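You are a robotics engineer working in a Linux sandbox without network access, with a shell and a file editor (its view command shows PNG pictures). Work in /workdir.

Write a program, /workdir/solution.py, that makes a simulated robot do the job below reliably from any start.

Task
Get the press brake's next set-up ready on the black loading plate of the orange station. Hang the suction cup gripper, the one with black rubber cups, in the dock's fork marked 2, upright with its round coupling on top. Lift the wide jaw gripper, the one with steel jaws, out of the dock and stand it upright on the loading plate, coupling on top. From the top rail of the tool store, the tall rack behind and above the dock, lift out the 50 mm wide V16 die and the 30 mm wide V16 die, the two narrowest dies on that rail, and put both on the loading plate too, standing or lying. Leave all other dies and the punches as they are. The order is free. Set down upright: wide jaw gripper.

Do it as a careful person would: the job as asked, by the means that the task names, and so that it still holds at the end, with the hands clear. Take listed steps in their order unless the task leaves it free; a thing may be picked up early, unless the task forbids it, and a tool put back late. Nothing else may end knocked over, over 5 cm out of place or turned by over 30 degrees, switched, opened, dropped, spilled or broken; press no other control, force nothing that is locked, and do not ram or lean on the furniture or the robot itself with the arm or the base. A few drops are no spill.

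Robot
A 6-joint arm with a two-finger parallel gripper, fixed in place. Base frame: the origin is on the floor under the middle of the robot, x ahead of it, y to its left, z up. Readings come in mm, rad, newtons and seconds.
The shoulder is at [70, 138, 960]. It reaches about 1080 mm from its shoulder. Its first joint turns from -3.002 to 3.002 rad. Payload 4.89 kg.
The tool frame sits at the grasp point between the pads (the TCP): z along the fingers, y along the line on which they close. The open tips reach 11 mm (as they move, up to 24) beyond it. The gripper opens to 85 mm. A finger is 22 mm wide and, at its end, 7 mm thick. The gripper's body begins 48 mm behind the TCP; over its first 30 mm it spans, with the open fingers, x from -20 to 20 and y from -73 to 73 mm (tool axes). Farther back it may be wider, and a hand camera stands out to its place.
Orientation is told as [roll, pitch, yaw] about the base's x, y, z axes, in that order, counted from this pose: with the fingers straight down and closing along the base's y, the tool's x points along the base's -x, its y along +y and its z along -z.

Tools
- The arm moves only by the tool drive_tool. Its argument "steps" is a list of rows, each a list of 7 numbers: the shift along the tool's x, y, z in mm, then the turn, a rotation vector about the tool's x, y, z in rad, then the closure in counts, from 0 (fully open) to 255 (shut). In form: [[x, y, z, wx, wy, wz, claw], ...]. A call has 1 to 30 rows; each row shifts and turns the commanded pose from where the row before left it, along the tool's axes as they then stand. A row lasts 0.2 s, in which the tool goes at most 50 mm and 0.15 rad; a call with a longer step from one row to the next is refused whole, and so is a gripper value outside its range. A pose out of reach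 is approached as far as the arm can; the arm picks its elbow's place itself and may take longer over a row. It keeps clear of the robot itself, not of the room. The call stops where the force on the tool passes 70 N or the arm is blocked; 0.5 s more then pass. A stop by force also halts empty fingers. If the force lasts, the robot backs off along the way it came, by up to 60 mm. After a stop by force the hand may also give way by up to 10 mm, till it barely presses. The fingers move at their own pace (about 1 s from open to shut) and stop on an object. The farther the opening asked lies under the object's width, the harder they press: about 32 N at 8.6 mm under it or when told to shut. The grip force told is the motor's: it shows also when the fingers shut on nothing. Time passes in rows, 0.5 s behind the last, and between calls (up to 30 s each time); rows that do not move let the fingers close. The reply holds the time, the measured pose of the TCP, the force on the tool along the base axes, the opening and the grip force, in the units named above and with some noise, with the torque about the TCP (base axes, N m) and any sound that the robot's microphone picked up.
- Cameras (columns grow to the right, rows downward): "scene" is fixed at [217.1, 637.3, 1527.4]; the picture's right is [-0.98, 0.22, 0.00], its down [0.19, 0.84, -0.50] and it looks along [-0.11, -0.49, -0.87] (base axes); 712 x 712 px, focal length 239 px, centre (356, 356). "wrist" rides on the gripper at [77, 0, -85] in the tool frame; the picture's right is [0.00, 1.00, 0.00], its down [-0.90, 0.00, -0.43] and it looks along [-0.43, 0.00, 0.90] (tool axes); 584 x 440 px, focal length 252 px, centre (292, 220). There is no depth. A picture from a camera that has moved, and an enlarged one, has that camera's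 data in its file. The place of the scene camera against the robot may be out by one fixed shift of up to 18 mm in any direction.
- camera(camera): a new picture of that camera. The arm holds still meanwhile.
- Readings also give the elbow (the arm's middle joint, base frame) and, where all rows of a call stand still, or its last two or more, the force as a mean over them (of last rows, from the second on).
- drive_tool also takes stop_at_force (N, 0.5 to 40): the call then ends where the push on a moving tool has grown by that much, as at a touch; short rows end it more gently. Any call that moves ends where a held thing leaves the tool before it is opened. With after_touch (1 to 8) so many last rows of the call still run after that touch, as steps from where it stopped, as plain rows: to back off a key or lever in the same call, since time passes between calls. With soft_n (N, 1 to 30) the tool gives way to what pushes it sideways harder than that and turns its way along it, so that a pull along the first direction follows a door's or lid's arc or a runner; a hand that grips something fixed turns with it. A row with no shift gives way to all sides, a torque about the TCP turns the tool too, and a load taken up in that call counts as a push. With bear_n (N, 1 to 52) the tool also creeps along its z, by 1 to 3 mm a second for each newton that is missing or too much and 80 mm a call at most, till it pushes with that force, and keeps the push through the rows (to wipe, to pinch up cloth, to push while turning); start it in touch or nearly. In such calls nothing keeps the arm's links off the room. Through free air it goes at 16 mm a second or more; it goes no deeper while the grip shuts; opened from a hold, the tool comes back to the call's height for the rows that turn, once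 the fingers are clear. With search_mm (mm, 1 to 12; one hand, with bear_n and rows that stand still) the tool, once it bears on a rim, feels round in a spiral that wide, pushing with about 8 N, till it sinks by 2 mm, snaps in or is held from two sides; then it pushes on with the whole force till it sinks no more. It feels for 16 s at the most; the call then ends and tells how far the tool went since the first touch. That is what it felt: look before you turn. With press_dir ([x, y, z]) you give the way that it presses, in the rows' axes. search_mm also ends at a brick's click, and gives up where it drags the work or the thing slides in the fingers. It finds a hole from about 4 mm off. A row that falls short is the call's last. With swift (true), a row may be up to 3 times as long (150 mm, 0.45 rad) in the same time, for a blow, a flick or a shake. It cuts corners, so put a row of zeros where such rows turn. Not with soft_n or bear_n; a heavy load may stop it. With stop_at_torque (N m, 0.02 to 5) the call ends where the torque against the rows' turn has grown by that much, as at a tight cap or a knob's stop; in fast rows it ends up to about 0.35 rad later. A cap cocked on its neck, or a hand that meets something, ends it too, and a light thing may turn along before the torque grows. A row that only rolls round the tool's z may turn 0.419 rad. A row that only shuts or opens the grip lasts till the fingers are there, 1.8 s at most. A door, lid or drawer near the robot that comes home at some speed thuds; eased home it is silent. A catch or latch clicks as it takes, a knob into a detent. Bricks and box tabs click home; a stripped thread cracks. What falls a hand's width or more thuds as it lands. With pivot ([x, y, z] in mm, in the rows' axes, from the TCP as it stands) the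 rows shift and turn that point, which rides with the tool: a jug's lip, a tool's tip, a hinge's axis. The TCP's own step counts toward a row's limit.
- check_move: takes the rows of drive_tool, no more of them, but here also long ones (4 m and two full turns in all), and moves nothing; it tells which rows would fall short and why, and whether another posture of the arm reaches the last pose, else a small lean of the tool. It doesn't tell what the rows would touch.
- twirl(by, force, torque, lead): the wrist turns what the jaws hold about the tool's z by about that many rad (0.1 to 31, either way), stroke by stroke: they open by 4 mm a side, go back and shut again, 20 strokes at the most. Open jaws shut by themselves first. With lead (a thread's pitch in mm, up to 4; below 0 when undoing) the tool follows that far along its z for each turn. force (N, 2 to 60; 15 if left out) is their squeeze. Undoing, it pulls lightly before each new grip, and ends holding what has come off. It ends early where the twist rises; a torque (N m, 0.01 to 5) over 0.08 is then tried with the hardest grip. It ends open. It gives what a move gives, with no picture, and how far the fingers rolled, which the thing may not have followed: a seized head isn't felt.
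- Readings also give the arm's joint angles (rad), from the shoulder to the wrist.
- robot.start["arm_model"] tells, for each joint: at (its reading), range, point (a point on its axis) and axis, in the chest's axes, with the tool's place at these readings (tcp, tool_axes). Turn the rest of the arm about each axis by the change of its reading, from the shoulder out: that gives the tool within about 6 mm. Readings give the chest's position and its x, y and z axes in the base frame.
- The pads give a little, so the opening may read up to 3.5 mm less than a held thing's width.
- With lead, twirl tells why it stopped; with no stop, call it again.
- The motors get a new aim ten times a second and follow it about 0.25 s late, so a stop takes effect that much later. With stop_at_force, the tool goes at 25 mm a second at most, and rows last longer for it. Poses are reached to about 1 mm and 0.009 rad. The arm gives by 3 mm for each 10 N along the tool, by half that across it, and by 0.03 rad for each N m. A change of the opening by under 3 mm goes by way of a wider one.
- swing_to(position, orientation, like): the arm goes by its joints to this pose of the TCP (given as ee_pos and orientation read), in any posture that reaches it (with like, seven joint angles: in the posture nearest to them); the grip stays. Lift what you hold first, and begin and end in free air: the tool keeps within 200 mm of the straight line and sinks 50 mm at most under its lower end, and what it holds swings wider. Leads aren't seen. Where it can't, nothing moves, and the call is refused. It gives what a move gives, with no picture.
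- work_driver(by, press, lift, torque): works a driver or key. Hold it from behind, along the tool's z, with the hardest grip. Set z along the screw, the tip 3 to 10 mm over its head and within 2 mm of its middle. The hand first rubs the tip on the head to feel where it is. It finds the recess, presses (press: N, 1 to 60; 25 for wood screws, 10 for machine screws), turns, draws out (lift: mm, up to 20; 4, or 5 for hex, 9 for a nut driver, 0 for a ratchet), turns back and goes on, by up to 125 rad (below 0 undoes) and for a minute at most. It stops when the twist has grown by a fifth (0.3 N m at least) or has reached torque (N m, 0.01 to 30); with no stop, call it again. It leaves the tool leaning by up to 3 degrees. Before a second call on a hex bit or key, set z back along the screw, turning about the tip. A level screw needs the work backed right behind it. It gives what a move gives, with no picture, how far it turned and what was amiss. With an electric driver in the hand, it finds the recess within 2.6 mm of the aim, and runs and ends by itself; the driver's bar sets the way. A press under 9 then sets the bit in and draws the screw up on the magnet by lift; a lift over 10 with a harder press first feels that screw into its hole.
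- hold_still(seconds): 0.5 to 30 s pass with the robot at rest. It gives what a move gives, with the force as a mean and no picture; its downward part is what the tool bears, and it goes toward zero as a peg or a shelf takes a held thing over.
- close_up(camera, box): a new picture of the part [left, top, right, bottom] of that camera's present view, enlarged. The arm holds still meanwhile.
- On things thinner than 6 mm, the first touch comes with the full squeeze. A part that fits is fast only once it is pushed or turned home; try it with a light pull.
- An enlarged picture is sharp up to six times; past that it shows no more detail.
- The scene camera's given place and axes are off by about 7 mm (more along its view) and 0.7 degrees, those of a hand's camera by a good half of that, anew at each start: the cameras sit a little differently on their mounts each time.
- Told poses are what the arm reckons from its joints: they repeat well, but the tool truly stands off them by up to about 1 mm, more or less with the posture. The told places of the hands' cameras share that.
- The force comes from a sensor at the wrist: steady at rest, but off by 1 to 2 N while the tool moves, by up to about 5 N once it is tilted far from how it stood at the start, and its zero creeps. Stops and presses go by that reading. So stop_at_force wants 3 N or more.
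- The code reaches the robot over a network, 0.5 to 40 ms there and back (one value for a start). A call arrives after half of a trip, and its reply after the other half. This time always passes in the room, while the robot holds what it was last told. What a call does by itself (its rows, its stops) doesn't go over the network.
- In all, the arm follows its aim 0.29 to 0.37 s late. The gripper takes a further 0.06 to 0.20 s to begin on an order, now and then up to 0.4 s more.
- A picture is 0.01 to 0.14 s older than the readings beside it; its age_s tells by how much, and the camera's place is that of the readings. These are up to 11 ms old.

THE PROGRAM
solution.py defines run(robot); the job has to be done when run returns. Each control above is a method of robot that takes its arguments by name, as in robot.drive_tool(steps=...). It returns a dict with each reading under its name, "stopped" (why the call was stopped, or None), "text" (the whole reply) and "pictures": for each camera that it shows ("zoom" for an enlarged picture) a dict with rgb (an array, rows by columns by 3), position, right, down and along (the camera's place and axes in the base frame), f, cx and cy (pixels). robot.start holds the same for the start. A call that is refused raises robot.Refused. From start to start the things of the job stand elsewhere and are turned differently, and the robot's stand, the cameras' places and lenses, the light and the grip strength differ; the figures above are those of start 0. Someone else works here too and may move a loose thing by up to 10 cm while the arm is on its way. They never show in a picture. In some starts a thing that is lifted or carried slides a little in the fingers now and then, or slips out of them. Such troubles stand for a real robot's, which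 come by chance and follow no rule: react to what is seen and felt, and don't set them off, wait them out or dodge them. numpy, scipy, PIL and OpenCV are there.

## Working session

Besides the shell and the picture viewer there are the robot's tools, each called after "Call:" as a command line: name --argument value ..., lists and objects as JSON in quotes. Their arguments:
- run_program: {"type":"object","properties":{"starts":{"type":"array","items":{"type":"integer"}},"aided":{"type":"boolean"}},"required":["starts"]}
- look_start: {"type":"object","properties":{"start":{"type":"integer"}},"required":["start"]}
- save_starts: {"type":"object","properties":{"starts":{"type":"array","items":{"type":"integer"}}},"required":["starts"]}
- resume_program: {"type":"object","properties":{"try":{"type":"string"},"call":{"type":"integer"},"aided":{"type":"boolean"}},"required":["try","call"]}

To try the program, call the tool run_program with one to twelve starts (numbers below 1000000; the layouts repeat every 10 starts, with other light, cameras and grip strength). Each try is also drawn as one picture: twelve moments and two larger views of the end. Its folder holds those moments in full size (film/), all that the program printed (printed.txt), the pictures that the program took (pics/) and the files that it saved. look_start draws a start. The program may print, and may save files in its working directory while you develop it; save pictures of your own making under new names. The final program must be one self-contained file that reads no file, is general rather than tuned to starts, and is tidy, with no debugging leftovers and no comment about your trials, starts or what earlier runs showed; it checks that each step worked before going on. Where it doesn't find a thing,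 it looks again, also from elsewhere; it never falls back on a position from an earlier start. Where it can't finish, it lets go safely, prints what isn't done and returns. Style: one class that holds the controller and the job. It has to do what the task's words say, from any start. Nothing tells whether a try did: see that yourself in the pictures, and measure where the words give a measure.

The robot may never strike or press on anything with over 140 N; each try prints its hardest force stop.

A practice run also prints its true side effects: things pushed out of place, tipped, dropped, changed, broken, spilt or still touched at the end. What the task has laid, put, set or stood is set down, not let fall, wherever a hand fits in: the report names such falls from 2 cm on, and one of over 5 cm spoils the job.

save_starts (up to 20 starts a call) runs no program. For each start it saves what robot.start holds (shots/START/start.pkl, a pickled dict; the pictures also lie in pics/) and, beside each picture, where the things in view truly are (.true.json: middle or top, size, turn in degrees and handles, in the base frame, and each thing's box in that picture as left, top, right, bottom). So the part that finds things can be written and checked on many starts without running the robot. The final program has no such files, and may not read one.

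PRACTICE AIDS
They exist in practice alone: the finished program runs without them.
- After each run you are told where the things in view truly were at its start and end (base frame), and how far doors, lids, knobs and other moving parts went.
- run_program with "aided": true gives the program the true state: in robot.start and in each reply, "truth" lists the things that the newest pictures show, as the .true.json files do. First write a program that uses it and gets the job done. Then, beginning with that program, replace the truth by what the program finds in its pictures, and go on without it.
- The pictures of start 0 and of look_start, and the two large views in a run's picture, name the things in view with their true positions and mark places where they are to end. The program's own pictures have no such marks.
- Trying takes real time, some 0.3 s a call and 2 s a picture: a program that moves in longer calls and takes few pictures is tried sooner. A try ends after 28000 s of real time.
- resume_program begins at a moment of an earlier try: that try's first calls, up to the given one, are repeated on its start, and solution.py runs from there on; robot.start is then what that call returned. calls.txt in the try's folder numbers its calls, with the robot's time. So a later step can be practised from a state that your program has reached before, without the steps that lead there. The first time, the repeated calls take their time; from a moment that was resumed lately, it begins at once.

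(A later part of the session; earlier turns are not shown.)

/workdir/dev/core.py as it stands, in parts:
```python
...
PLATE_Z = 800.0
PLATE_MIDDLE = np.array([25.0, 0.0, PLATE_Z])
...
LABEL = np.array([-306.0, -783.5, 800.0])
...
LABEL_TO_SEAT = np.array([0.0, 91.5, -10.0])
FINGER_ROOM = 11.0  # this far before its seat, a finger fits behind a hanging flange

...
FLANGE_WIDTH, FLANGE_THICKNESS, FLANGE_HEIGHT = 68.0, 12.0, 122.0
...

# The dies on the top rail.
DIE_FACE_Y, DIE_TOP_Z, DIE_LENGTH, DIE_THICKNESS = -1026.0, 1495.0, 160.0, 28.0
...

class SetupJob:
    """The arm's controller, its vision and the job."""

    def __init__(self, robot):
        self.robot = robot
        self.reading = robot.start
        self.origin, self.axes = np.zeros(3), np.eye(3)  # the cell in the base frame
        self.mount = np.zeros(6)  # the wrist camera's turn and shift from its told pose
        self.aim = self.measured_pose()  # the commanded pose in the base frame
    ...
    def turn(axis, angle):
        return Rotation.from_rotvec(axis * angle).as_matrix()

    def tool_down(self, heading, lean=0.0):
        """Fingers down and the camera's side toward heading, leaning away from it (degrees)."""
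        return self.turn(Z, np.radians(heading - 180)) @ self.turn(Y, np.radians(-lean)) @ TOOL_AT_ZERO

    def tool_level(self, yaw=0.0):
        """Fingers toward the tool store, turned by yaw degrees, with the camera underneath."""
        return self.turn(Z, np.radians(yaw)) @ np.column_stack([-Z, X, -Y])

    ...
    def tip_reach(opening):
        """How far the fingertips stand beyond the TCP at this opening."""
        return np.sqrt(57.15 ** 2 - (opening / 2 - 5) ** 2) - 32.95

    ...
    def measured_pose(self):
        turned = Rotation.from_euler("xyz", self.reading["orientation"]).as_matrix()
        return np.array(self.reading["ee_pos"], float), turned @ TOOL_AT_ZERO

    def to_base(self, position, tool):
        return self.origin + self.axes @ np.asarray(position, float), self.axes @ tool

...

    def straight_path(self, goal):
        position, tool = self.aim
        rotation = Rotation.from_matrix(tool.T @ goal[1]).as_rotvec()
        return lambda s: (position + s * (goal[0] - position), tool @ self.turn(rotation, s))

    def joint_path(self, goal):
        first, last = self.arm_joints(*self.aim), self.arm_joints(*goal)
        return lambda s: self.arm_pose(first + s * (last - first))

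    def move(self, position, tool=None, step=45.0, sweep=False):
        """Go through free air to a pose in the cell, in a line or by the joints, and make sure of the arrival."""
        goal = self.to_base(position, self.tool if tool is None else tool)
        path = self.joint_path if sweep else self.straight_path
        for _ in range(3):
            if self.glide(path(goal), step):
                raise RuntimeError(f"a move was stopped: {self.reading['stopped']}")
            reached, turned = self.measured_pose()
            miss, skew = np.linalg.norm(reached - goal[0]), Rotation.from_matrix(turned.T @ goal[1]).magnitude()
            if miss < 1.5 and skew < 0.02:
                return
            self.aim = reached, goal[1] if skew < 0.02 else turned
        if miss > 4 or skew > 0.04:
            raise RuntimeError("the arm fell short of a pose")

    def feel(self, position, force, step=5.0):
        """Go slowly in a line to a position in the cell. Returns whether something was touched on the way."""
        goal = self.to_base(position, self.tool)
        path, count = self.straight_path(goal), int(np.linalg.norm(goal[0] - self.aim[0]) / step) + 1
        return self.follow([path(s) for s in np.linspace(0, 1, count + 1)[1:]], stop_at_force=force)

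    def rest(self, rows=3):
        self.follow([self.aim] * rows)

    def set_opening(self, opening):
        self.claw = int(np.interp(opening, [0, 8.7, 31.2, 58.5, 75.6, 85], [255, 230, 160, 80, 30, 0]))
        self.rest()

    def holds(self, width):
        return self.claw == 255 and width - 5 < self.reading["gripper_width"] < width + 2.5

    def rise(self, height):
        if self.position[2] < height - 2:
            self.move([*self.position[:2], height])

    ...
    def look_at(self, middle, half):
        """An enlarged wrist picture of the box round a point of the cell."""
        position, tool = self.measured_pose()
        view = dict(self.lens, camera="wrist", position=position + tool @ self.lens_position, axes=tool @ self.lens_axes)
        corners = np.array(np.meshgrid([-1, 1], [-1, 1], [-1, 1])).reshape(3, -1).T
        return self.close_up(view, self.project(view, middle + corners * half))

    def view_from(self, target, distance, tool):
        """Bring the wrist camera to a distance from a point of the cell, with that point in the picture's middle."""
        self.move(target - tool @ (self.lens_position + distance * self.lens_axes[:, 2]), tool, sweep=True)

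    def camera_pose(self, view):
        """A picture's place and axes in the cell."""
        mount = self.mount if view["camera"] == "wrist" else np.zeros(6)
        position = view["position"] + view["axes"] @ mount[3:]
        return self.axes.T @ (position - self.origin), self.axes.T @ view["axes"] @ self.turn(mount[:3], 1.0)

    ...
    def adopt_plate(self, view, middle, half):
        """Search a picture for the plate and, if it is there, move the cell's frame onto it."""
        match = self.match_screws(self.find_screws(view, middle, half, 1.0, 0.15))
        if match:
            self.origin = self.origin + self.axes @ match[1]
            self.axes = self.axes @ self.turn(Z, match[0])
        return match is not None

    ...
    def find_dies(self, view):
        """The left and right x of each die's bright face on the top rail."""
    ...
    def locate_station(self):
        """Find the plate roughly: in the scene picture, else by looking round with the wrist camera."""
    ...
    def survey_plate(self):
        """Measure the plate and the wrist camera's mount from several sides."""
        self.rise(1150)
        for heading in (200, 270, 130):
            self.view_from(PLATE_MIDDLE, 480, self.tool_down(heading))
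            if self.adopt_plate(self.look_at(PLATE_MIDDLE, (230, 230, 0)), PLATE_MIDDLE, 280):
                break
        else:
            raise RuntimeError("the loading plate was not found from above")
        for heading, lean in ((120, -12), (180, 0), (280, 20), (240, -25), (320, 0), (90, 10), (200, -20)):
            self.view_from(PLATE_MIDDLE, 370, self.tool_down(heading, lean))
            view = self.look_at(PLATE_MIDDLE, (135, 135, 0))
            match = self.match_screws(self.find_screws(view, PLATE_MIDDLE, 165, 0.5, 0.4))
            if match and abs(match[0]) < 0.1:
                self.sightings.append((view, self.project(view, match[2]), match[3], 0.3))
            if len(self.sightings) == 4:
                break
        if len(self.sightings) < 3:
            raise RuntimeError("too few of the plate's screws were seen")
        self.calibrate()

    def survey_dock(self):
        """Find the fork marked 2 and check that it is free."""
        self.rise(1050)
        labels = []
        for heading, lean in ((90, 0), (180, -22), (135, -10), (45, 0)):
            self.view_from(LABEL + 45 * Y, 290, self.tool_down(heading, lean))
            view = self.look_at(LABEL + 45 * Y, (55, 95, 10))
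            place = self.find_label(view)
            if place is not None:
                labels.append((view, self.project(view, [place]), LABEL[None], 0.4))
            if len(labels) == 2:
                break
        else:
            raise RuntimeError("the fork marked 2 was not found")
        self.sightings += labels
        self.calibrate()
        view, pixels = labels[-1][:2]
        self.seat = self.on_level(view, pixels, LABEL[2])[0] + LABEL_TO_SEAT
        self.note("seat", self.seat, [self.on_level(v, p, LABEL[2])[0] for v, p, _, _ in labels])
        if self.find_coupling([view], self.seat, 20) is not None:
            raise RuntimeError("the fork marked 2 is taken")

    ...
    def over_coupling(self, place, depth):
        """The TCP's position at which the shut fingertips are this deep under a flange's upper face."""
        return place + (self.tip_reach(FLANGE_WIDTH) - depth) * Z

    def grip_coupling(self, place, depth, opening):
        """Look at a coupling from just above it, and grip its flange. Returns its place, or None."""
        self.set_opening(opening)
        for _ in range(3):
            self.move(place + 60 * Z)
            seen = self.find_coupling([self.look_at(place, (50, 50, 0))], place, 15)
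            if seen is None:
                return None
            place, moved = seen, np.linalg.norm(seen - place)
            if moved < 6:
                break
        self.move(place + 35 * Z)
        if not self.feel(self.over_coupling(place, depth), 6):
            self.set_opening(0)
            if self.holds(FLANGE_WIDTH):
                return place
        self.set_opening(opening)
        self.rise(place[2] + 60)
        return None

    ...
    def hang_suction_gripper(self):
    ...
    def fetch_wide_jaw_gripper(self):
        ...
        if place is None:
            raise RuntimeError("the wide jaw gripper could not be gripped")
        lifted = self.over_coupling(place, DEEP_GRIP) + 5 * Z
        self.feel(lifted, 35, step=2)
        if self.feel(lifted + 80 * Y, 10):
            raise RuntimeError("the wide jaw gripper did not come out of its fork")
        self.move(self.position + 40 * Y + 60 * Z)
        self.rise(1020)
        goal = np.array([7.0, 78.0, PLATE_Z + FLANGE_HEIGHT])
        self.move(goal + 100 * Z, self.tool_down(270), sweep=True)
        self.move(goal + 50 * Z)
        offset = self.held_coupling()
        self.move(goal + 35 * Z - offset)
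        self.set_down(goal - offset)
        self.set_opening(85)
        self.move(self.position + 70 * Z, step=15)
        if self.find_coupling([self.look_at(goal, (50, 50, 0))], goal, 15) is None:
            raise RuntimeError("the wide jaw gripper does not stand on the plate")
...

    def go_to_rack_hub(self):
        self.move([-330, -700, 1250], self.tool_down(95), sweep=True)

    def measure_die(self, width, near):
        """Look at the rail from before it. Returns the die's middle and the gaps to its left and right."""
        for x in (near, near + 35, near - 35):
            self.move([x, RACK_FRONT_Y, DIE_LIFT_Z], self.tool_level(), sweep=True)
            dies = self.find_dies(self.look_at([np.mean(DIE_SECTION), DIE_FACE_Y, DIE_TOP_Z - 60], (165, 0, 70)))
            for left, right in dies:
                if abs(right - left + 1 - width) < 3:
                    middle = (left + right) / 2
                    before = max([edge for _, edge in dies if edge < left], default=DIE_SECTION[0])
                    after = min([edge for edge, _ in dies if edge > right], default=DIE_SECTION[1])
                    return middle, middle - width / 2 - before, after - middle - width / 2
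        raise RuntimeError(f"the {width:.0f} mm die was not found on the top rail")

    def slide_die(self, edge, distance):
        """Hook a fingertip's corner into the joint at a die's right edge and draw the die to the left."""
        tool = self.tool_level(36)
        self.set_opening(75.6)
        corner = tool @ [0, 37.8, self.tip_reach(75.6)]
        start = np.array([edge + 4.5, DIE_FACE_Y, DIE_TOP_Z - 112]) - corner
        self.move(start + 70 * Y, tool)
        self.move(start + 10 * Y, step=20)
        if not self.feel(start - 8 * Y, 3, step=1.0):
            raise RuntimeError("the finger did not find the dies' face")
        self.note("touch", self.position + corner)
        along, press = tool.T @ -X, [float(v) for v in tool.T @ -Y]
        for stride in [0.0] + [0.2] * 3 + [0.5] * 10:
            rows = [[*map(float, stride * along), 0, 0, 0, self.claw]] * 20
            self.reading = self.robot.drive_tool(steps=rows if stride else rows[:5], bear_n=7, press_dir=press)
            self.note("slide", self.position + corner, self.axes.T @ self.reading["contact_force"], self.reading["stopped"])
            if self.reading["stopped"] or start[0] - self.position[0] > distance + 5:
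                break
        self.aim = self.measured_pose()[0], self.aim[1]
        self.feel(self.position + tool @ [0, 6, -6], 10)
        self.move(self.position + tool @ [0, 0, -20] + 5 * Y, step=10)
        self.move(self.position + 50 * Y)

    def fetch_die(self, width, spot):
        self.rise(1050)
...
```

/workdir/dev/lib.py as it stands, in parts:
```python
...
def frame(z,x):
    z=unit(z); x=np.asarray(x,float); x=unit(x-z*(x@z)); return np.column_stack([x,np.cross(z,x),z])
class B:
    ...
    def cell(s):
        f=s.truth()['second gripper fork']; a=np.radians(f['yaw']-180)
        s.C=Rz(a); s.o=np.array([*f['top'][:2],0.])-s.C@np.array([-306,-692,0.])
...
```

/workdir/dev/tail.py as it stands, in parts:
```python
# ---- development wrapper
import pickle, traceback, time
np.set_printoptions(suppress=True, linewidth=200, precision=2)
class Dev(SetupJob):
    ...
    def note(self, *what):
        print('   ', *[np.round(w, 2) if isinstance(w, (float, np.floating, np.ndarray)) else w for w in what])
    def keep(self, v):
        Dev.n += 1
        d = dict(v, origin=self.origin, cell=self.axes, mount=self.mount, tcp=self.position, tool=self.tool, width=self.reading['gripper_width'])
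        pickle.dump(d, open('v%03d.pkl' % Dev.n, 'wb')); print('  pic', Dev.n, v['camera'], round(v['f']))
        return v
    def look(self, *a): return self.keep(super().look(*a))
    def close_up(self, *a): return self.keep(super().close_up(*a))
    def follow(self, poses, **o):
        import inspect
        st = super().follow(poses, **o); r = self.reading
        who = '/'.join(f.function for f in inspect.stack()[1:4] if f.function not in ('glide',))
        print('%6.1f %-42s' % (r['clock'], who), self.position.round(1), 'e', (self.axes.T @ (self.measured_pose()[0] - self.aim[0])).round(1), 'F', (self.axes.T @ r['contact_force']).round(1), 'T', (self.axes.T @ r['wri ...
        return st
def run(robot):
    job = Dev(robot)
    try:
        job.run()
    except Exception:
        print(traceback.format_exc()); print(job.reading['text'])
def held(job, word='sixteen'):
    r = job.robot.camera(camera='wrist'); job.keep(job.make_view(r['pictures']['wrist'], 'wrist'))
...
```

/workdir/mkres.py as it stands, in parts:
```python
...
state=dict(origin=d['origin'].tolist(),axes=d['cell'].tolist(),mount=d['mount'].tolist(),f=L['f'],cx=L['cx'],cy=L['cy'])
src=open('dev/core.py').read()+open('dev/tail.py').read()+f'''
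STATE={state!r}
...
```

```bash
cd /workdir; cp dev/core.py dev/core_v1.py; python3 - <<'EOF'
s=open('dev/core.py').read()
def rep(a,b,n=1):
    global s
    assert s.count(a)>=1,a
    if n==1: assert s.count(a)==1,(a,s.count(a))
    s=s.replace(a,b)
def between(a,b,new):
    global s
    i=s.index(a); k=s.index(b,i); s=s[:i]+new+s[k:]
rep("FINGER_ROOM = 11.0","FINGER_ROOM = 14.0")
between("# The dies on the top rail.","class SetupJob",'''# The dies on the top rail. They stand on their shoulders, with a tang in the rail's slot.
DIE_FACE_Y, DIE_TOP_Z, DIE_SHOULDER_Z, DIE_LENGTH, DIE_THICKNESS = -1026.0, 1495.0, 1357.0, 160.0, 28.0
DIE_BALANCE_Z, DIE_WEIGHT_PER_MM = 1419.0, 0.314
DIE_SECTION = (-510.0, -200.0)
RACK_FRONT_Y, FINGER_GAP = -900.0, 18.0

# Where the things go on the plate.
DIE_SPOTS = {30.0: np.array([53.0, -24.0, PLATE_Z]), 50.0: np.array([-48.0, -24.0, PLATE_Z])}
GRIPPER_SPOT = np.array([7.0, 78.0, PLATE_Z + FLANGE_HEIGHT])


''')
between("    def follow(self","    def straight_path",'''    def rows(self, path):
        """The steps that lead from each pose in the base frame to the next."""
        return [[*map(float, a[1].T @ (b[0] - a[0])), *map(float, Rotation.from_matrix(a[1].T @ b[1]).as_rotvec()), self.claw]
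                for a, b in zip(path, path[1:])]

    def follow(self, poses, **options):
        """Drive through poses in the base frame. Returns whether the robot stopped on the way."""
        for first in range(0, len(poses), 30):
            path = [self.aim] + poses[first:first + 30]
            self.reading = self.robot.drive_tool(steps=self.rows(path), **options)
            if self.reading["stopped"] or "out of reach" in self.reading["text"]:
                position, tool = self.measured_pose()
                self.aim = position, path[0][1] if np.allclose(path[0][1], path[-1][1], atol=1e-3) else tool
                return True
            self.aim = path[-1]
        return False

    def glide(self, pose_at, step):
        """Follow pose_at(0..1) with a soft start and end. Returns whether the robot stopped on the way."""
        samples = [pose_at(s) for s in np.linspace(0, 1, 21)]
        length = max(max(np.linalg.norm(b[0] - a[0]), 335 * Rotation.from_matrix(a[1].T @ b[1]).magnitude())
                     for a, b in zip(samples, samples[1:])) * 20
        count = int(np.ceil(length / step)) + 3
        speed = np.minimum(1, np.minimum(np.arange(1, count + 1), np.arange(count, 0, -1)) / 3)
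        return self.follow([pose_at(s) for s in np.cumsum(speed) / speed.sum()] + [pose_at(1.0)])

''')
between("    def move(self","    def feel(self",'''    def miss(self, goal):
        """How far the tool is from a pose in the base frame; 0.01 rad count as 1 mm."""
        position, tool = self.measured_pose()
        return max(np.linalg.norm(position - goal[0]), 100 * Rotation.from_matrix(tool.T @ goal[1]).magnitude())

    def move(self, position, tool=None, step=45.0, sweep=False):
        """Go through free air to a pose in the cell, in a line or by the joints, and make sure of the arrival."""
        goal = self.to_base(position, self.tool if tool is None else tool)
        path = self.joint_path if sweep else self.straight_path
        for _ in range(3):
            if self.glide(path(goal), min(step, 25.0) if self.claw == 255 else step):
                raise RuntimeError(f"a move was stopped ({self.reading['stopped'] or 'out of reach'})")
            if self.miss(goal) > 2:
                self.rest()
            if self.miss(goal) <= 2:
                return
            reached, turned = self.measured_pose()
            self.aim = reached, goal[1] if self.miss((reached, goal[1])) < 2 else turned
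        if self.miss(goal) > 4:
            raise RuntimeError("the arm fell short of a pose")

    def reaches(self, position, tool):
        """Whether the arm can go by its joints to a pose in the cell."""
        try:
            path = self.joint_path(self.to_base(position, tool))
        except RuntimeError:
            return False
        reply = self.robot.check_move(steps=self.rows([self.aim] + [path(s) for s in np.linspace(0, 1, 13)[1:]]))
        return "fall short" not in reply["text"]

''')
between("    def view_from(self","    def camera_pose",'''    def view_from(self, target, distance, tool):
        """Bring the wrist camera to a distance from a point of the cell, facing it. Returns whether that is in reach."""
        position = target - tool @ (self.lens_position + distance * self.lens_axes[:, 2])
        if not self.reaches(position, tool):
            return False
        self.move(position, tool, sweep=True)
        return True

''')
rep('''            self.view_from(PLATE_MIDDLE, 480, self.tool_down(heading))
            if self.adopt_plate(self.look_at(PLATE_MIDDLE, (230, 230, 0)), PLATE_MIDDLE, 280):
''','''            if (self.view_from(PLATE_MIDDLE, 480, self.tool_down(heading))
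                    and self.adopt_plate(self.look_at(PLATE_MIDDLE, (230, 230, 0)), PLATE_MIDDLE, 280)):
''')
rep('''            self.view_from(PLATE_MIDDLE, 370, self.tool_down(heading, lean))
''','''            if not self.view_from(PLATE_MIDDLE, 370, self.tool_down(heading, lean)):
                continue
''')
rep('''            self.view_from(LABEL + 45 * Y, 290, self.tool_down(heading, lean))
''','''            if not self.view_from(LABEL + 45 * Y, 290, self.tool_down(heading, lean)):
                continue
''')
rep('''        if not self.feel(self.over_coupling(place, depth), 6):
            self.set_opening(0)
''','''        goal = self.over_coupling(place, depth)
        if not self.feel(goal, 6) or self.position[2] < goal[2] + 3:
            self.set_opening(0)
''')
rep("        goal = np.array([7.0, 78.0, PLATE_Z + FLANGE_HEIGHT])\n","        goal = GRIPPER_SPOT\n")
between("    def go_to_rack_hub","def run(robot)",'''    def go_to_rack_hub(self):
        self.move([-330, -700, 1250], self.tool_down(95), sweep=True)

    def measure_die(self, width, near):
        """Look at the rail from before it. Returns the die's middle and the gaps to its left and right."""
        for x in (near, near + 35, near - 35):
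            self.move([x, RACK_FRONT_Y, 1460], self.tool_level(), sweep=True)
            dies = self.find_dies(self.look_at([np.mean(DIE_SECTION), DIE_FACE_Y, DIE_TOP_Z - 60], (165, 0, 70)))
            for left, right in dies:
                if abs(right - left + 1 - width) < 3:
                    middle = (left + right) / 2
                    before = max([edge for _, edge in dies if edge < left], default=DIE_SECTION[0])
                    after = min([edge for edge, _ in dies if edge > right], default=DIE_SECTION[1])
                    return middle, middle - width / 2 - before, after - middle - width / 2
        raise RuntimeError(f"the {width:.0f} mm die was not found on the top rail")

    def slide_die(self, edge, distance):
        """Hook a fingertip's corner into the joint at a die's right edge and draw the die to the left."""
        tool = self.tool_level(22)
        self.set_opening(75.6)
        corner = tool @ [0, 37.8, self.tip_reach(75.6)]
        start = np.array([edge + 4.5, DIE_FACE_Y, DIE_SHOULDER_Z + 26]) - corner
        self.move(start + 60 * Y, tool)
        self.move(start + 10 * Y, step=20)
        self.rest(6)
        push = float(np.clip(self.axes[:, 1] @ self.reading["mean force"] + 10, 1, 20))
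        if not self.feel(start - 8 * Y, 3, step=1.0):
            raise RuntimeError("the finger did not find the dies' face")
        self.note("touch", self.position + corner, push)
        along, press = tool.T @ -X, [float(v) for v in tool.T @ -Y]
        for stride in [0.0] + [0.2] * 3 + [0.5] * 10:
            rows = [[*map(float, stride * along), 0, 0, 0, self.claw]] * 20
            self.reading = self.robot.drive_tool(steps=rows if stride else rows[:5], bear_n=push, press_dir=press)
            self.note("slide", self.position + corner, self.axes.T @ self.reading["contact_force"], self.reading["stopped"])
            if self.reading["stopped"] or start[0] - self.position[0] > distance + 5:
                break
        self.aim = self.measured_pose()[0], self.aim[1]
        self.move(self.position + 5 * X + 15 * Y, step=5)
        self.move(self.position + 45 * Y, step=20)

    def grip_die(self, width):
        """Grip a die by its sides, level with its balance point. Returns its middle and the gap to its left."""
        middle = np.mean(DIE_SECTION) - 30
        for _ in range(6):
            middle, left, right = self.measure_die(width, middle)
            if right < FINGER_GAP:
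                self.slide_die(middle + width / 2, FINGER_GAP + 6 - right)
                continue
            grasp = np.array([middle, DIE_FACE_Y - DIE_THICKNESS + self.tip_reach(width), DIE_BALANCE_Z])
            self.set_opening(width + 9)
            self.move(grasp + 40 * Y)
            if not self.feel(grasp, 5):
                self.set_opening(0)
                if self.holds(width):
                    return middle, left
                self.set_opening(width + 9)
            self.move(self.position + 60 * Y, step=15)
        raise RuntimeError(f"the {width:.0f} mm die could not be gripped")

    def lift_die(self, edge, room):
        """Tip the gripped die over its left shoulder, so that it leans on the lower finger, and lift it off the rail."""
        grasp, tool = self.position, self.tool
        pivot = np.array([edge, grasp[1], DIE_SHOULDER_Z])
        lean = np.arcsin(np.clip((room - 15) / (DIE_TOP_Z - DIE_SHOULDER_Z), 0, 0.57))
        turns = [self.turn(Y, -angle) for angle in np.linspace(0, lean, 21)[1:]]
        path = [(pivot + turn @ (grasp - pivot), turn @ tool) for turn in turns]
        path += [(path[-1][0] + rise * Z, path[-1][1]) for rise in np.linspace(0, 36, 13)[1:]]
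        if self.follow([self.to_base(*pose) for pose in path], stop_at_force=30):
            raise RuntimeError("the die did not come out of the rail")
        self.move(self.position + 130 * Y, step=20)

    def fetch_die(self, width):
        spot = DIE_SPOTS[width]
        self.rise(1050)
        self.go_to_rack_hub()
        middle, room = self.grip_die(width)
        self.lift_die(middle - width / 2, room)
        self.look()
        on_side = self.turn(Y, -np.pi / 2) @ self.tool_level()
        self.move([-380, -850, 1430], on_side)
        self.move([-330, -700, 1300], self.turn(X, np.pi / 4) @ on_side, sweep=True)
        self.move(spot + [0, -36, 300], self.turn(Y, -np.pi / 4) @ self.tool_down(90), sweep=True)
        self.move(spot + 200 * Z, self.tool_down(90), step=15, sweep=True)
        self.move(spot + 110 * Z, step=15)
        self.rest(6)
        self.look()
        self.feel(spot + 10 * Z, DIE_WEIGHT_PER_MM * width + 4, step=2)
        self.note("die down", self.position - spot - self.tip_reach(width) * Z)
        if self.position[2] > spot[2] + self.tip_reach(width) + 12:
            raise RuntimeError("the die met something on its way down")
        self.set_opening(width + 9)
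        self.move(self.position + 50 * Z, step=15)
        self.rise(1050)
        self.set_opening(85)
        self.look_at(PLATE_MIDDLE, (135, 135, 0))

    def run(self):
        self.locate_station()
        self.survey_plate()
        self.survey_dock()
        self.hang_suction_gripper()
        self.fetch_die(30.0)
        self.fetch_die(50.0)
        self.fetch_wide_jaw_gripper()
        self.rise(1150)
        self.look_at(PLATE_MIDDLE, (135, 135, 0))


''')
open('dev/core.py','w').write(s)
t=open('dev/tail.py').read()
t=t.replace("""        print(traceback.format_exc()); print(job.reading['text'])
""","""        print(traceback.format_exc()[-600:]); print(job.reading['text'][:300])
        robot.hold_still(seconds=2); job.look(); job.look('scene')
""")
# keep the tool's report short: the log goes to a file
t=t.replace("import pickle, traceback, time","import pickle, traceback, time, builtins\nLOG=open('log.txt','w')\ndef log(*a): builtins.print(*a,file=LOG,flush=True)")
t=t.replace("        print('   ', *[","        log('   ', *[").replace("; print('  pic'","; log('  pic'").replace("        print('%6.1f","        log('%6.1f")
t=t.replace("        return st\n","        if 'left the tool' in (r['stopped'] or '') or r.get('heard'): print(r['clock'], who, self.position.round(), r['stopped'], r.get('heard'))\n        return st\n")
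open('dev/tail.py','w').write(t)
EOF
cat dev/core.py dev/tail.py > solution.py; python3 -c "import solution"; rm -f log.txt
```

```text
(no output)
```

Call:
run_program --starts '[40,41,42,43,44,46,47,48,49]'

```text
start 40: the program ran to its end; ended at 430 s after 192 calls; force stops 0; side effects: none; picture: runs/031_start40/film.png
truly, at the start (base frame, mm): suction cup gripper middle [244.0, 607.0, 867.0], turned -162.0 degrees; second gripper fork top [443.0, -98.0, 668.0], turned -135.0 degrees; wide jaw gripper middle [549.0, 9.0, 735.0], turned -135.0 degrees; black loading plate top [170.0, 608.0, 800.0], turned -135.0 degrees; vee-sixteen die middle [654.0, -379.0, 1415.0], turned -135.0 degrees; vee-sixteen die middle [611.0, -421.0, 1415.0], turned -135.0 degrees
truly, at the end (base frame, mm): suction cup gripper middle [444.0, -98.0, 735.0], turned 138.0 degrees; second gripper fork top [443.0, -98.0, 668.0], turned -135.0 degrees; wide jaw gripper middle [120.0, 666.0, 867.0], turned -45.0 degrees; black loading plate top [170.0, 608.0, 800.0], turned -135.0 degrees; vee-sixteen die middle [150.0, 559.0, 814.0], turned -135.0 degrees; vee-sixteen die middle [221.0, 632.0, 814.0], turned -135.0 degrees; thickness feeler arm middle [160.0, 748.0, 808.0], turned to -0.0 degrees (shut 0.0, open 40.0)
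truly, parts that move: thickness feeler arm turns from 0 (shut) to 40 (open) degrees: -0 at the start, -0 to -0 on the way, -0 at the end

start 41: the program ran to its end; ended at 439 s after 196 calls; force stops 0; side effects: none; picture: runs/031_start41/film.png
truly, at the start (base frame, mm): suction cup gripper middle [621.0, 264.0, 867.0], turned 177.0 degrees; second gripper fork top [244.0, -382.0, 668.0], turned 180.0 degrees; wide jaw gripper middle [395.0, -382.0, 735.0], turned 180.0 degrees; black loading plate top [550.0, 310.0, 800.0], turned 180.0 degrees; thickness feeler arm middle [642.0, 416.0, 808.0], turned to -0.0 degrees (shut 0.0, open 40.0)
truly, at the end (base frame, mm): suction cup gripper middle [245.0, -382.0, 735.0], turned 117.0 degrees; second gripper fork top [244.0, -382.0, 668.0], turned 180.0 degrees; wide jaw gripper middle [556.0, 387.0, 867.0], turned -90.0 degrees; black loading plate top [550.0, 310.0, 800.0], turned 180.0 degrees; vee-sixteen die middle [503.0, 302.0, 814.0], turned -180.0 degrees; vee-sixteen die middle [604.0, 290.0, 814.0], turned -180.0 degrees; thickness feeler arm middle [642.0, 416.0, 808.0], turned to -0.0 degrees (shut 0.0, open 40.0)
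truly, parts that move: thickness feeler arm turns from 0 (shut) to 40 (open) degrees: -0 at the start, -0 to -0 on the way, -0 at the end; tool lift slides from 0 (shut) to 420 (open) mm: -0 at the start, -0 to -0 on the way, -0 at the end

start 42: the program ran to its end; ended at 470 s after 211 calls; force stops 0; side effects: none; picture: runs/031_start42/film.png
truly, at the start (base frame, mm): suction cup gripper middle [725.0, 314.0, 867.0], turned -163.0 degrees; second gripper fork top [394.0, -432.0, 668.0], turned 180.0 degrees; wide jaw gripper middle [545.0, -432.0, 735.0], turned -180.0 degrees; black loading plate top [700.0, 260.0, 800.0], turned 180.0 degrees; vee-sixteen die middle [345.0, -780.0, 1415.0], turned 180.0 degrees; vee-sixteen die middle [284.0, -780.0, 1415.0], turned 180.0 degrees; vee-twenty die middle [346.0, -780.0, 1151.0], turned 180.0 degrees; tool lift middle [57.0, -687.0, 1129.0], slid to -0.0 (shut 0.0, open 420.0); vee-twenty die middle [207.0, -780.0, 1151.0], turned 180.0 degrees; vee-twenty die middle [423.0, -780.0, 1151.0], turned 180.0 degrees; vee-sixteen die middle [139.0, -780.0, 1151.0], turned 180.0 degrees; vee-twenty die middle [526.0, -780.0, 1151.0], turned 180.0 degrees; vee-twenty die middle [426.0, -780.0, 892.0], turned 180.0 degrees; vee-twenty die middle [147.0, -780.0, 892.0], turned 180.0 degrees; vee-sixteen die middle [36.0, -780.0, 1151.0], turned 180.0 degrees
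truly, at the end (base frame, mm): suction cup gripper middle [395.0, -431.0, 735.0], turned 136.0 degrees; second gripper fork top [394.0, -432.0, 668.0], turned 180.0 degrees; wide jaw gripper middle [706.0, 340.0, 867.0], turned -90.0 degrees; black loading plate top [700.0, 260.0, 800.0], turned 180.0 degrees; vee-sixteen die middle [652.0, 241.0, 814.0], turned -180.0 degrees; vee-sixteen die middle [753.0, 241.0, 814.0], turned 180.0 degrees; thickness feeler arm middle [792.0, 366.0, 808.0], turned to -0.0 degrees (shut 0.0, open 40.0)
truly, parts that move: tool lift slides from 0 (shut) to 420 (open) mm: -0 at the start, -0 to -0 on the way, -0 at the end; thickness feeler arm turns from 0 (shut) to 40 (open) degrees: -0 at the start, -0 to -0 on the way, -0 at the end

start 43: the program ran to its end; ended at 75 s after 49 calls; force stops 0; side effects: gripper tipped; picture: runs/031_start43/film.png
truly, at the start (base frame, mm): suction cup gripper middle [132.0, 542.0, 867.0], turned -132.0 degrees; second gripper fork top [372.0, -168.0, 668.0], turned -135.0 degrees; wide jaw gripper middle [479.0, -62.0, 735.0], turned -135.0 degrees
truly, at the end (base frame, mm): suction cup gripper middle [-9.0, 695.0, 187.0], turned -50.0 degrees; wide jaw gripper middle [479.0, -62.0, 735.0], turned -135.0 degrees; black loading plate top [99.0, 537.0, 800.0], turned -135.0 degrees; thickness feeler arm middle [89.0, 677.0, 808.0], turned to -0.0 degrees (shut 0.0, open 40.0)
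truly, parts that move: thickness feeler arm turns from 0 (shut) to 40 (open) degrees: -0 at the start, -0 to -0 on the way, -0 at the end; tool lift slides from 0 (shut) to 420 (open) mm: -0 at the start, -0 to -0 on the way, -0 at the end
72.6 move/hang_suction_gripper [  50.  -74. 1021.] stopped in row 8: the held thing left the tool; the commanded pose is now the measured one thud, thud, thud
tion.py", line 743, in run
    job.run()
    ~~~~~~~^^
  File "solution.py", line 705, in run
    self.hang_suction_gripper()
    ~~~~~~~~~~~~~~~~~~~~~~~~~^^
  File "solution.py", line 555, in hang_suction_gripper
    self.move(front + 130 * Z, self.tool_down(180), sweep=True)
    ~~~~~~~~~^^^^^^^^^^^^^^^^^^^^^^^^^^^^^^^^^^^^^^^^^^^^^^^^^^
  File "solution.py", line 176, in move
    raise RuntimeError(f"a move was stopped ({self.reading['stopped'] or 'out of reach'})")
RuntimeError: a move was stopped (stopped in row 8: the held thing left the tool; the commanded pose is now the measured one)

clock: 72.6
ee_pos: [185.2, 521.4, 1020.8]
orientation: [0.0, 0.0, 1.733]
contact_force: [0.8, 0.1, 0.0]
wrist_torque: [0.0, 0.1, 0.02]
gripper_width: 0.0
grip_force: 19.8
joint angles: [1.084, 0.108, 0.0, 1.773, 1.881, 1.571, -0.649]
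elbow: [75.0, 44.0, 1383.0]
joints allow a turn about the tool's

start 44: the program ran to its end; ended at 471 s after 207 calls; force stops 0; side effects: none; picture: runs/031_start44/film.png
truly, at the start (base frame, mm): suction cup gripper middle [186.0, 746.0, 867.0], turned -139.0 degrees; second gripper fork top [549.0, 9.0, 668.0], turned -135.0 degrees; wide jaw gripper middle [655.0, 115.0, 735.0], turned -135.0 degrees; black loading plate top [276.0, 714.0, 800.0], turned -135.0 degrees; vee-twenty die middle [818.0, -215.0, 892.0], turned -135.0 degrees; vee-twenty die middle [890.0, -142.0, 892.0], turned -135.0 degrees; vee-twenty die middle [816.0, -217.0, 1151.0], turned -135.0 degrees; vee-twenty die middle [888.0, -144.0, 1151.0], turned -135.0 degrees
truly, at the end (base frame, mm): wide jaw gripper middle [225.0, 774.0, 867.0], turned -45.0 degrees; black loading plate top [276.0, 714.0, 800.0], turned -135.0 degrees; vee-sixteen die middle [255.0, 666.0, 814.0], turned -135.0 degrees; vee-sixteen die middle [326.0, 738.0, 814.0], turned -135.0 degrees; thickness feeler arm middle [266.0, 854.0, 808.0], turned to -0.0 degrees (shut 0.0, open 40.0)
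truly, parts that move: thickness feeler arm turns from 0 (shut) to 40 (open) degrees: -0 at the start, -0 to -0 on the way, -0 at the end; tool lift slides from 0 (shut) to 420 (open) mm: -0 at the start, -0 to -0 on the way, -0 at the end

start 46: the program ran to its end; ended at 564 s after 243 calls; force stops 0; side effects: none; picture: runs/031_start46/film.png
truly, at the start (base frame, mm): suction cup gripper middle [303.0, 754.0, 867.0], turned -20.0 degrees; second gripper fork top [584.0, -27.0, 668.0], turned -135.0 degrees; wide jaw gripper middle [691.0, 80.0, 735.0], turned -135.0 degrees; black loading plate top [311.0, 679.0, 800.0], turned -135.0 degrees; vee-sixteen die middle [795.0, -308.0, 1415.0], turned -135.0 degrees; vee-sixteen die middle [753.0, -351.0, 1415.0], turned -135.0 degrees
truly, at the end (base frame, mm): suction cup gripper middle [585.0, -26.0, 735.0], turned -80.0 degrees; second gripper fork top [584.0, -27.0, 668.0], turned -135.0 degrees; wide jaw gripper middle [262.0, 739.0, 867.0], turned -45.0 degrees; black loading plate top [311.0, 679.0, 800.0], turned -135.0 degrees; vee-sixteen die middle [291.0, 632.0, 814.0], turned -135.0 degrees; vee-sixteen die middle [363.0, 704.0, 814.0], turned -135.0 degrees; thickness feeler arm middle [301.0, 819.0, 808.0], turned to -0.0 degrees (shut 0.0, open 40.0)
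truly, parts that move: thickness feeler arm turns from 0 (shut) to 40 (open) degrees: -0 at the start, -0 to -0 on the way, -0 at the end

start 47: the program ran to its end; ended at 550 s after 238 calls; force stops 0; side effects: none; picture: runs/031_start47/film.png
truly, at the start (base frame, mm): suction cup gripper middle [244.0, 552.0, 867.0], turned 95.0 degrees; second gripper fork top [513.0, -98.0, 668.0], turned -135.0 degrees; wide jaw gripper middle [620.0, 9.0, 735.0], turned -135.0 degrees; vee-sixteen die middle [725.0, -379.0, 1415.0], turned -135.0 degrees; vee-sixteen die middle [682.0, -421.0, 1415.0], turned -135.0 degrees
truly, at the end (base frame, mm): suction cup gripper middle [515.0, -99.0, 735.0], turned 35.0 degrees; second gripper fork top [513.0, -98.0, 668.0], turned -135.0 degrees; wide jaw gripper middle [189.0, 670.0, 867.0], turned -45.0 degrees; black loading plate top [240.0, 608.0, 800.0], turned -135.0 degrees; vee-sixteen die middle [220.0, 560.0, 814.0], turned -135.0 degrees; vee-sixteen die middle [290.0, 631.0, 814.0], turned -135.0 degrees; thickness feeler arm middle [230.0, 748.0, 808.0], turned to -0.0 degrees (shut 0.0, open 40.0)
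truly, parts that move: thickness feeler arm turns from 0 (shut) to 40 (open) degrees: -0 at the start, -0 to -0 on the way, -0 at the end; tool lift slides from 0 (shut) to 420 (open) mm: -0 at the start, -0 to -0 on the way, -0 at the end

start 48: the program ran to its end; ended at 436 s after 187 calls; force stops 0; side effects: top die is still touched; picture: runs/031_start48/film.png
truly, at the start (base frame, mm): suction cup gripper middle [223.0, 611.0, 867.0], turned 25.0 degrees; second gripper fork top [513.0, -98.0, 668.0], turned -135.0 degrees; wide jaw gripper middle [620.0, 9.0, 735.0], turned -135.0 degrees; vee-sixteen die middle [725.0, -379.0, 1415.0], turned -135.0 degrees; vee-sixteen die middle [682.0, -421.0, 1415.0], turned -135.0 degrees
truly, at the end (base frame, mm): suction cup gripper middle [514.0, -98.0, 735.0], turned -31.0 degrees; wide jaw gripper middle [620.0, 9.0, 735.0], turned -135.0 degrees; black loading plate top [240.0, 608.0, 800.0], turned -135.0 degrees; vee-sixteen die middle [220.0, 560.0, 814.0], turned -135.0 degrees; vee-sixteen die middle [293.0, 631.0, 814.0], turned -135.0 degrees; thickness feeler arm middle [230.0, 748.0, 808.0], turned to -0.0 degrees (shut 0.0, open 40.0)
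truly, parts that move: thickness feeler arm turns from 0 (shut) to 40 (open) degrees: -0 at the start, -0 to -0 on the way, -0 at the end; tool lift slides from 0 (shut) to 420 (open) mm: -0 at the start, -0 to -0 on the way, -0 at the end
Traceback (most recent call last):
  File "solution.py", line 743, in run
    job.run()
    ~~~~~~~^^
  File "solution.py", line 707, in run
    self.fetch_die(50.0)
    ~~~~~~~~~~~~~~^^^^^^
  File "solution.py", line 694, in fetch_die
    raise RuntimeError("the die met something on its way down")
RuntimeError: the die met something on its way down

clock: 433.6
ee_pos: [222.4, 557.8, 834.2]
orientation: [0.0, 0.0, -0.789]
contact_force: [0.5, -0.2, -12.8]
wrist_torque: [0.03, 0.21, 0.05]
gripper_width: 50.1
grip_force: 36.1
joint angles: [1.056, 0.436, 0.0, 1.89, 2.327, 1.571, 1.843]
elbow: [143.0, 159.9, 1345.1]
joints allow a turn about the

start 49: the program ran to its end; ended at 507 s after 226 calls; force stops 0; side effects: none; picture: runs/031_start49/film.png
truly, at the start (base frame, mm): suction cup gripper middle [121.0, 667.0, 867.0], turned 140.0 degrees; second gripper fork top [443.0, -98.0, 668.0], turned -135.0 degrees; wide jaw gripper middle [549.0, 9.0, 735.0], turned -135.0 degrees; black loading plate top [170.0, 608.0, 800.0], turned -135.0 degrees
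truly, at the end (base frame, mm): wide jaw gripper middle [119.0, 667.0, 867.0], turned -45.0 degrees; black loading plate top [170.0, 608.0, 800.0], turned -135.0 degrees; vee-sixteen die middle [150.0, 561.0, 814.0], turned -135.0 degrees; vee-sixteen die middle [223.0, 634.0, 814.0], turned -135.0 degrees; thickness feeler arm middle [160.0, 748.0, 808.0], turned to -0.0 degrees (shut 0.0, open 40.0)
truly, parts that move: thickness feeler arm turns from 0 (shut) to 40 (open) degrees: -0 at the start, -0 to -0 on the way, -0 at the end; tool lift slides from 0 (shut) to 420 (open) mm: -0 at the start, -0 to -0 on the way, -0 at the end
```

```bash
cd /workdir; grep -v "^  pic" runs/031_start43/log.txt | cut -c1-230 | tail -22; echo; grep -v "^  pic" runs/031_start48/log.txt | cut -c1-230 | tail -20
```

```text
  34.8 move/rise                                  [-285.8 -739.7 1049.3] e [-0.9 -0.2 -0.7] F [-0.8  0.1 -0.4] T [-0.01 -0.06  0.01] w 85.3 0.1  
  41.1 move/view_from                             [  16.7  -12.3 1095.3] e [-2.1 -0.3 -0.6] F [-0.1 -0.2 -0.5] T [ 0.04 -0.01  0.01] w 85.3 0.1  
  42.4 rest/move/view_from                        [  16.8  -12.4 1095.3] e [-1.9 -0.5 -0.6] F [ 0.   0.1 -0.1] T [-0.01  0.    0.01] w 85.3 0.1  
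  44.1 move/view_from                             [  18.9  -11.1 1095.6] e [ 0.1  0.9 -0.3] F [-0.1 -0.4 -0.3] T [ 0.06 -0.01  0.  ] w 85.3 0.1  
    coupling 0.59 [ 27.4 -21.6 922. ]
  46.0 move/hang_suction_gripper                  [  27.3  -21.  1022. ] e [-0.1  0.6 -0. ] F [0.2 0.1 0.7] T [-0.01  0.03  0.01] w 85.3 0.0  
  47.3 rest/set_opening/grip_coupling             [  27.3  -20.9 1022.1] e [-0.1  0.7  0.1] F [0.4 0.2 0.3] T [-0.03  0.04  0.02] w 85.3 0.0  
  49.0 move/grip_coupling                         [ 27.5 -21.3 982.1] e [0.1 0.3 0.1] F [ 0.   0.6 -0.1] T [-0.09 -0.01  0.01] w 85.3 0.0  
    coupling 0.14 [ 14.9 -26.1 922. ]
  50.9 move/rise                                  [  27.4  -21.1 1050. ] e [-0.1  0.2 -0. ] F [-0.  -0.1  0.3] T [0.01 0.01 0.  ] w 85.3 0.1  
  54.0 move/view_from                             [  32.4  -11.7 1095.6] e [ 0.2 -0.3 -0.3] F [ 0.   0.3 -0.5] T [-0.04 -0.01 -0.01] w 85.3 0.0  
    coupling 0.9 [  6.6  34.4 922. ]
  57.2 move/hang_suction_gripper                  [   7.    34.8 1022.1] e [0.4 0.4 0.1] F [0.  0.  0.5] T [ 0.01 -0.01  0.01] w 85.3 0.0  
  58.5 rest/set_opening/grip_coupling             [   6.8   34.8 1022.1] e [0.2 0.4 0.1] F [-0.  -0.1  0.2] T [ 0.02 -0.02  0.01] w 85.3 0.1  
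  60.2 move/grip_coupling                         [  6.7  35.  982.3] e [0.1 0.6 0.3] F [-0.1  0.1  0.5] T [-0.   -0.01  0.01] w 85.3 0.1  
    coupling 0.87 [  6.1  34.9 922. ]
  61.9 move/grip_coupling                         [  6.1  35.4 957.5] e [0.  0.5 0.5] F [0.3 0.1 0.6] T [-0.02  0.04  0.02] w 85.3 0.0  
  64.4 feel/grip_coupling/hang_suction_gripper    [  6.3  35.1 916.7] e [0.2 0.2 0.4] F [-0.1 -0.1  0. ] T [ 0.03 -0.01  0.01] w 85.3 0.1  
  66.3 rest/set_opening/grip_coupling             [  6.3  35.1 916.8] e [0.2 0.2 0.5] F [0.8 0.1 0. ] T [-0.05 -0.01 -0.01] w 65.9 25.0  
  68.2 feel/hang_suction_gripper/run              [  6.   35.  941.8] e [-0.3 -0.1  0. ] F [ 0.1 -0.  -8.2] T [-0.01  0.03  0.01] w 65.9 24.3  
  70.5 move/rise                                  [   6.    35.1 1019.7] e [ 0.   0.1 -0.3] F [ 0.1 -0.4 -8.4] T [ 0.04  0.01 -0.01] w 65.9 24.4  
  72.6 move/hang_suction_gripper                  [  49.8  -74.1 1021.1] e [0. 0. 0.] F [ 0.6 -0.5  0. ] T [0.07 0.07 0.02] w 0.0 19.8 stopped in row 8: the held thing left the tool; the commanded pose is now the measured one thud

 370.9 move/measure_die                           [-358.2 -900.1 1460.5] e [ 0.6 -0.1  0.5] F [ 5.9  3.3 -0.9] T [-0.18 -0.01 -0.84] w 74.7 0.1  
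    dies [[-421.5, -373.2], [-326.8, -228.9], [-224.5, -200.0]]
 372.6 rest/set_opening/grip_die                  [-358.2 -900.1 1460.5] e [ 0.6 -0.1  0.5] F [ 5.7  3.7 -1. ] T [-0.19 -0.01 -0.83] w 58.8 0.1  
 374.7 move/grip_die                              [-396.8 -992.8 1419.7] e [0.6 0.6 0.7] F [ 6.5  4.1 -0.7] T [-0.14  0.   -0.91] w 58.8 0.0  
 376.9 feel/grip_die/fetch_die                    [ -396.7 -1032.9  1419.1] e [0.7 0.5 0.1] F [ 6.2  4.5 -0.4] T [-0.14  0.01 -0.88] w 58.8 0.0  
 378.6 rest/set_opening/grip_die                  [ -396.6 -1032.8  1419. ] e [ 0.8  0.6 -0. ] F [ 6.1  4.5 -0.9] T [-0.18  0.01 -0.98] w 50.1 36.6  
 387.1 lift_die/fetch_die/run                     [ -432.4 -1032.5  1460.5] e [0.6 0.2 1.2] F [  5.4   3.6 -16.2] T [-0.04  0.01 -0.78] w 50.1 36.9  
 390.0 move/lift_die                              [-431.4 -902.2 1461.7] e [1.  0.3 1.2] F [  5.6   4.  -15.8] T [ 0.02  0.01 -0.78] w 50.1 37.0  
 394.3 move/fetch_die                             [-379.2 -849.6 1431.7] e [0.8 0.4 1.7] F [  5.8   4.1 -15.5] T [ 0.06 -0.02 -0.82] w 50.1 36.6  
 398.1 move/fetch_die                             [-327.9 -699.2 1302.2] e [2.1 0.8 2.2] F [  1.8   0.9 -15.1] T [-0.01  0.17 -0.2 ] w 50.1 36.7  
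 399.4 rest/move/fetch_die                        [-327.9 -699.3 1302.2] e [2.1 0.7 2.2] F [  1.7   1.1 -15.3] T [-0.07  0.17 -0.18] w 50.1 36.5  
 401.0 move/fetch_die                             [-330.3 -700.5 1299.9] e [-0.3 -0.5 -0.1] F [  2.2   1.6 -15.2] T [-0.1   0.23 -0.23] w 50.1 36.7  
 411.2 move/fetch_die                             [ -44.7  -61.9 1100.6] e [ 3.3 -1.9  0.6] F [  0.6   1.1 -16.2] T [-0.07  0.06 -0.13] w 50.1 36.0  
 412.5 rest/move/fetch_die                        [ -44.8  -62.  1100.4] e [ 3.2 -2.   0.4] F [  0.5   1.3 -16. ] T [-0.08  0.08 -0.15] w 50.1 37.0  
 414.1 move/fetch_die                             [ -47.7  -60.1 1099.9] e [ 0.3 -0.1 -0.1] F [  0.6   1.7 -15.9] T [-0.11  0.08 -0.2 ] w 50.1 36.6  
 419.2 move/fetch_die                             [ -47.8  -23.5 1000.1] e [0.2 0.5 0.1] F [  0.3   0.3 -14.5] T [-0.01  0.04  0.01] w 50.1 37.0  
 421.9 move/fetch_die                             [-47.3 -22.9 910.1] e [0.7 1.1 0.1] F [  0.    0.6 -14.5] T [-0.08 -0.01  0.01] w 50.1 35.9  
 423.7 rest/fetch_die/run                         [-47.3 -22.9 910.1] e [0.7 1.1 0.1] F [  0.1   0.8 -14.7] T [-0.11 -0.01  0.02] w 50.1 36.7  
 433.6 feel/fetch_die/run                         [-47.4 -23.3 833.9] e [0. 0. 0.] F [  0.2  -0.5 -12.8] T [0.17 0.13 0.05] w 50.1 36.1 stopped in row 14: the force on the tool changed by as much as was asked; the commanded pose n
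    die down [ 0.57  0.66 13.3 ]
```

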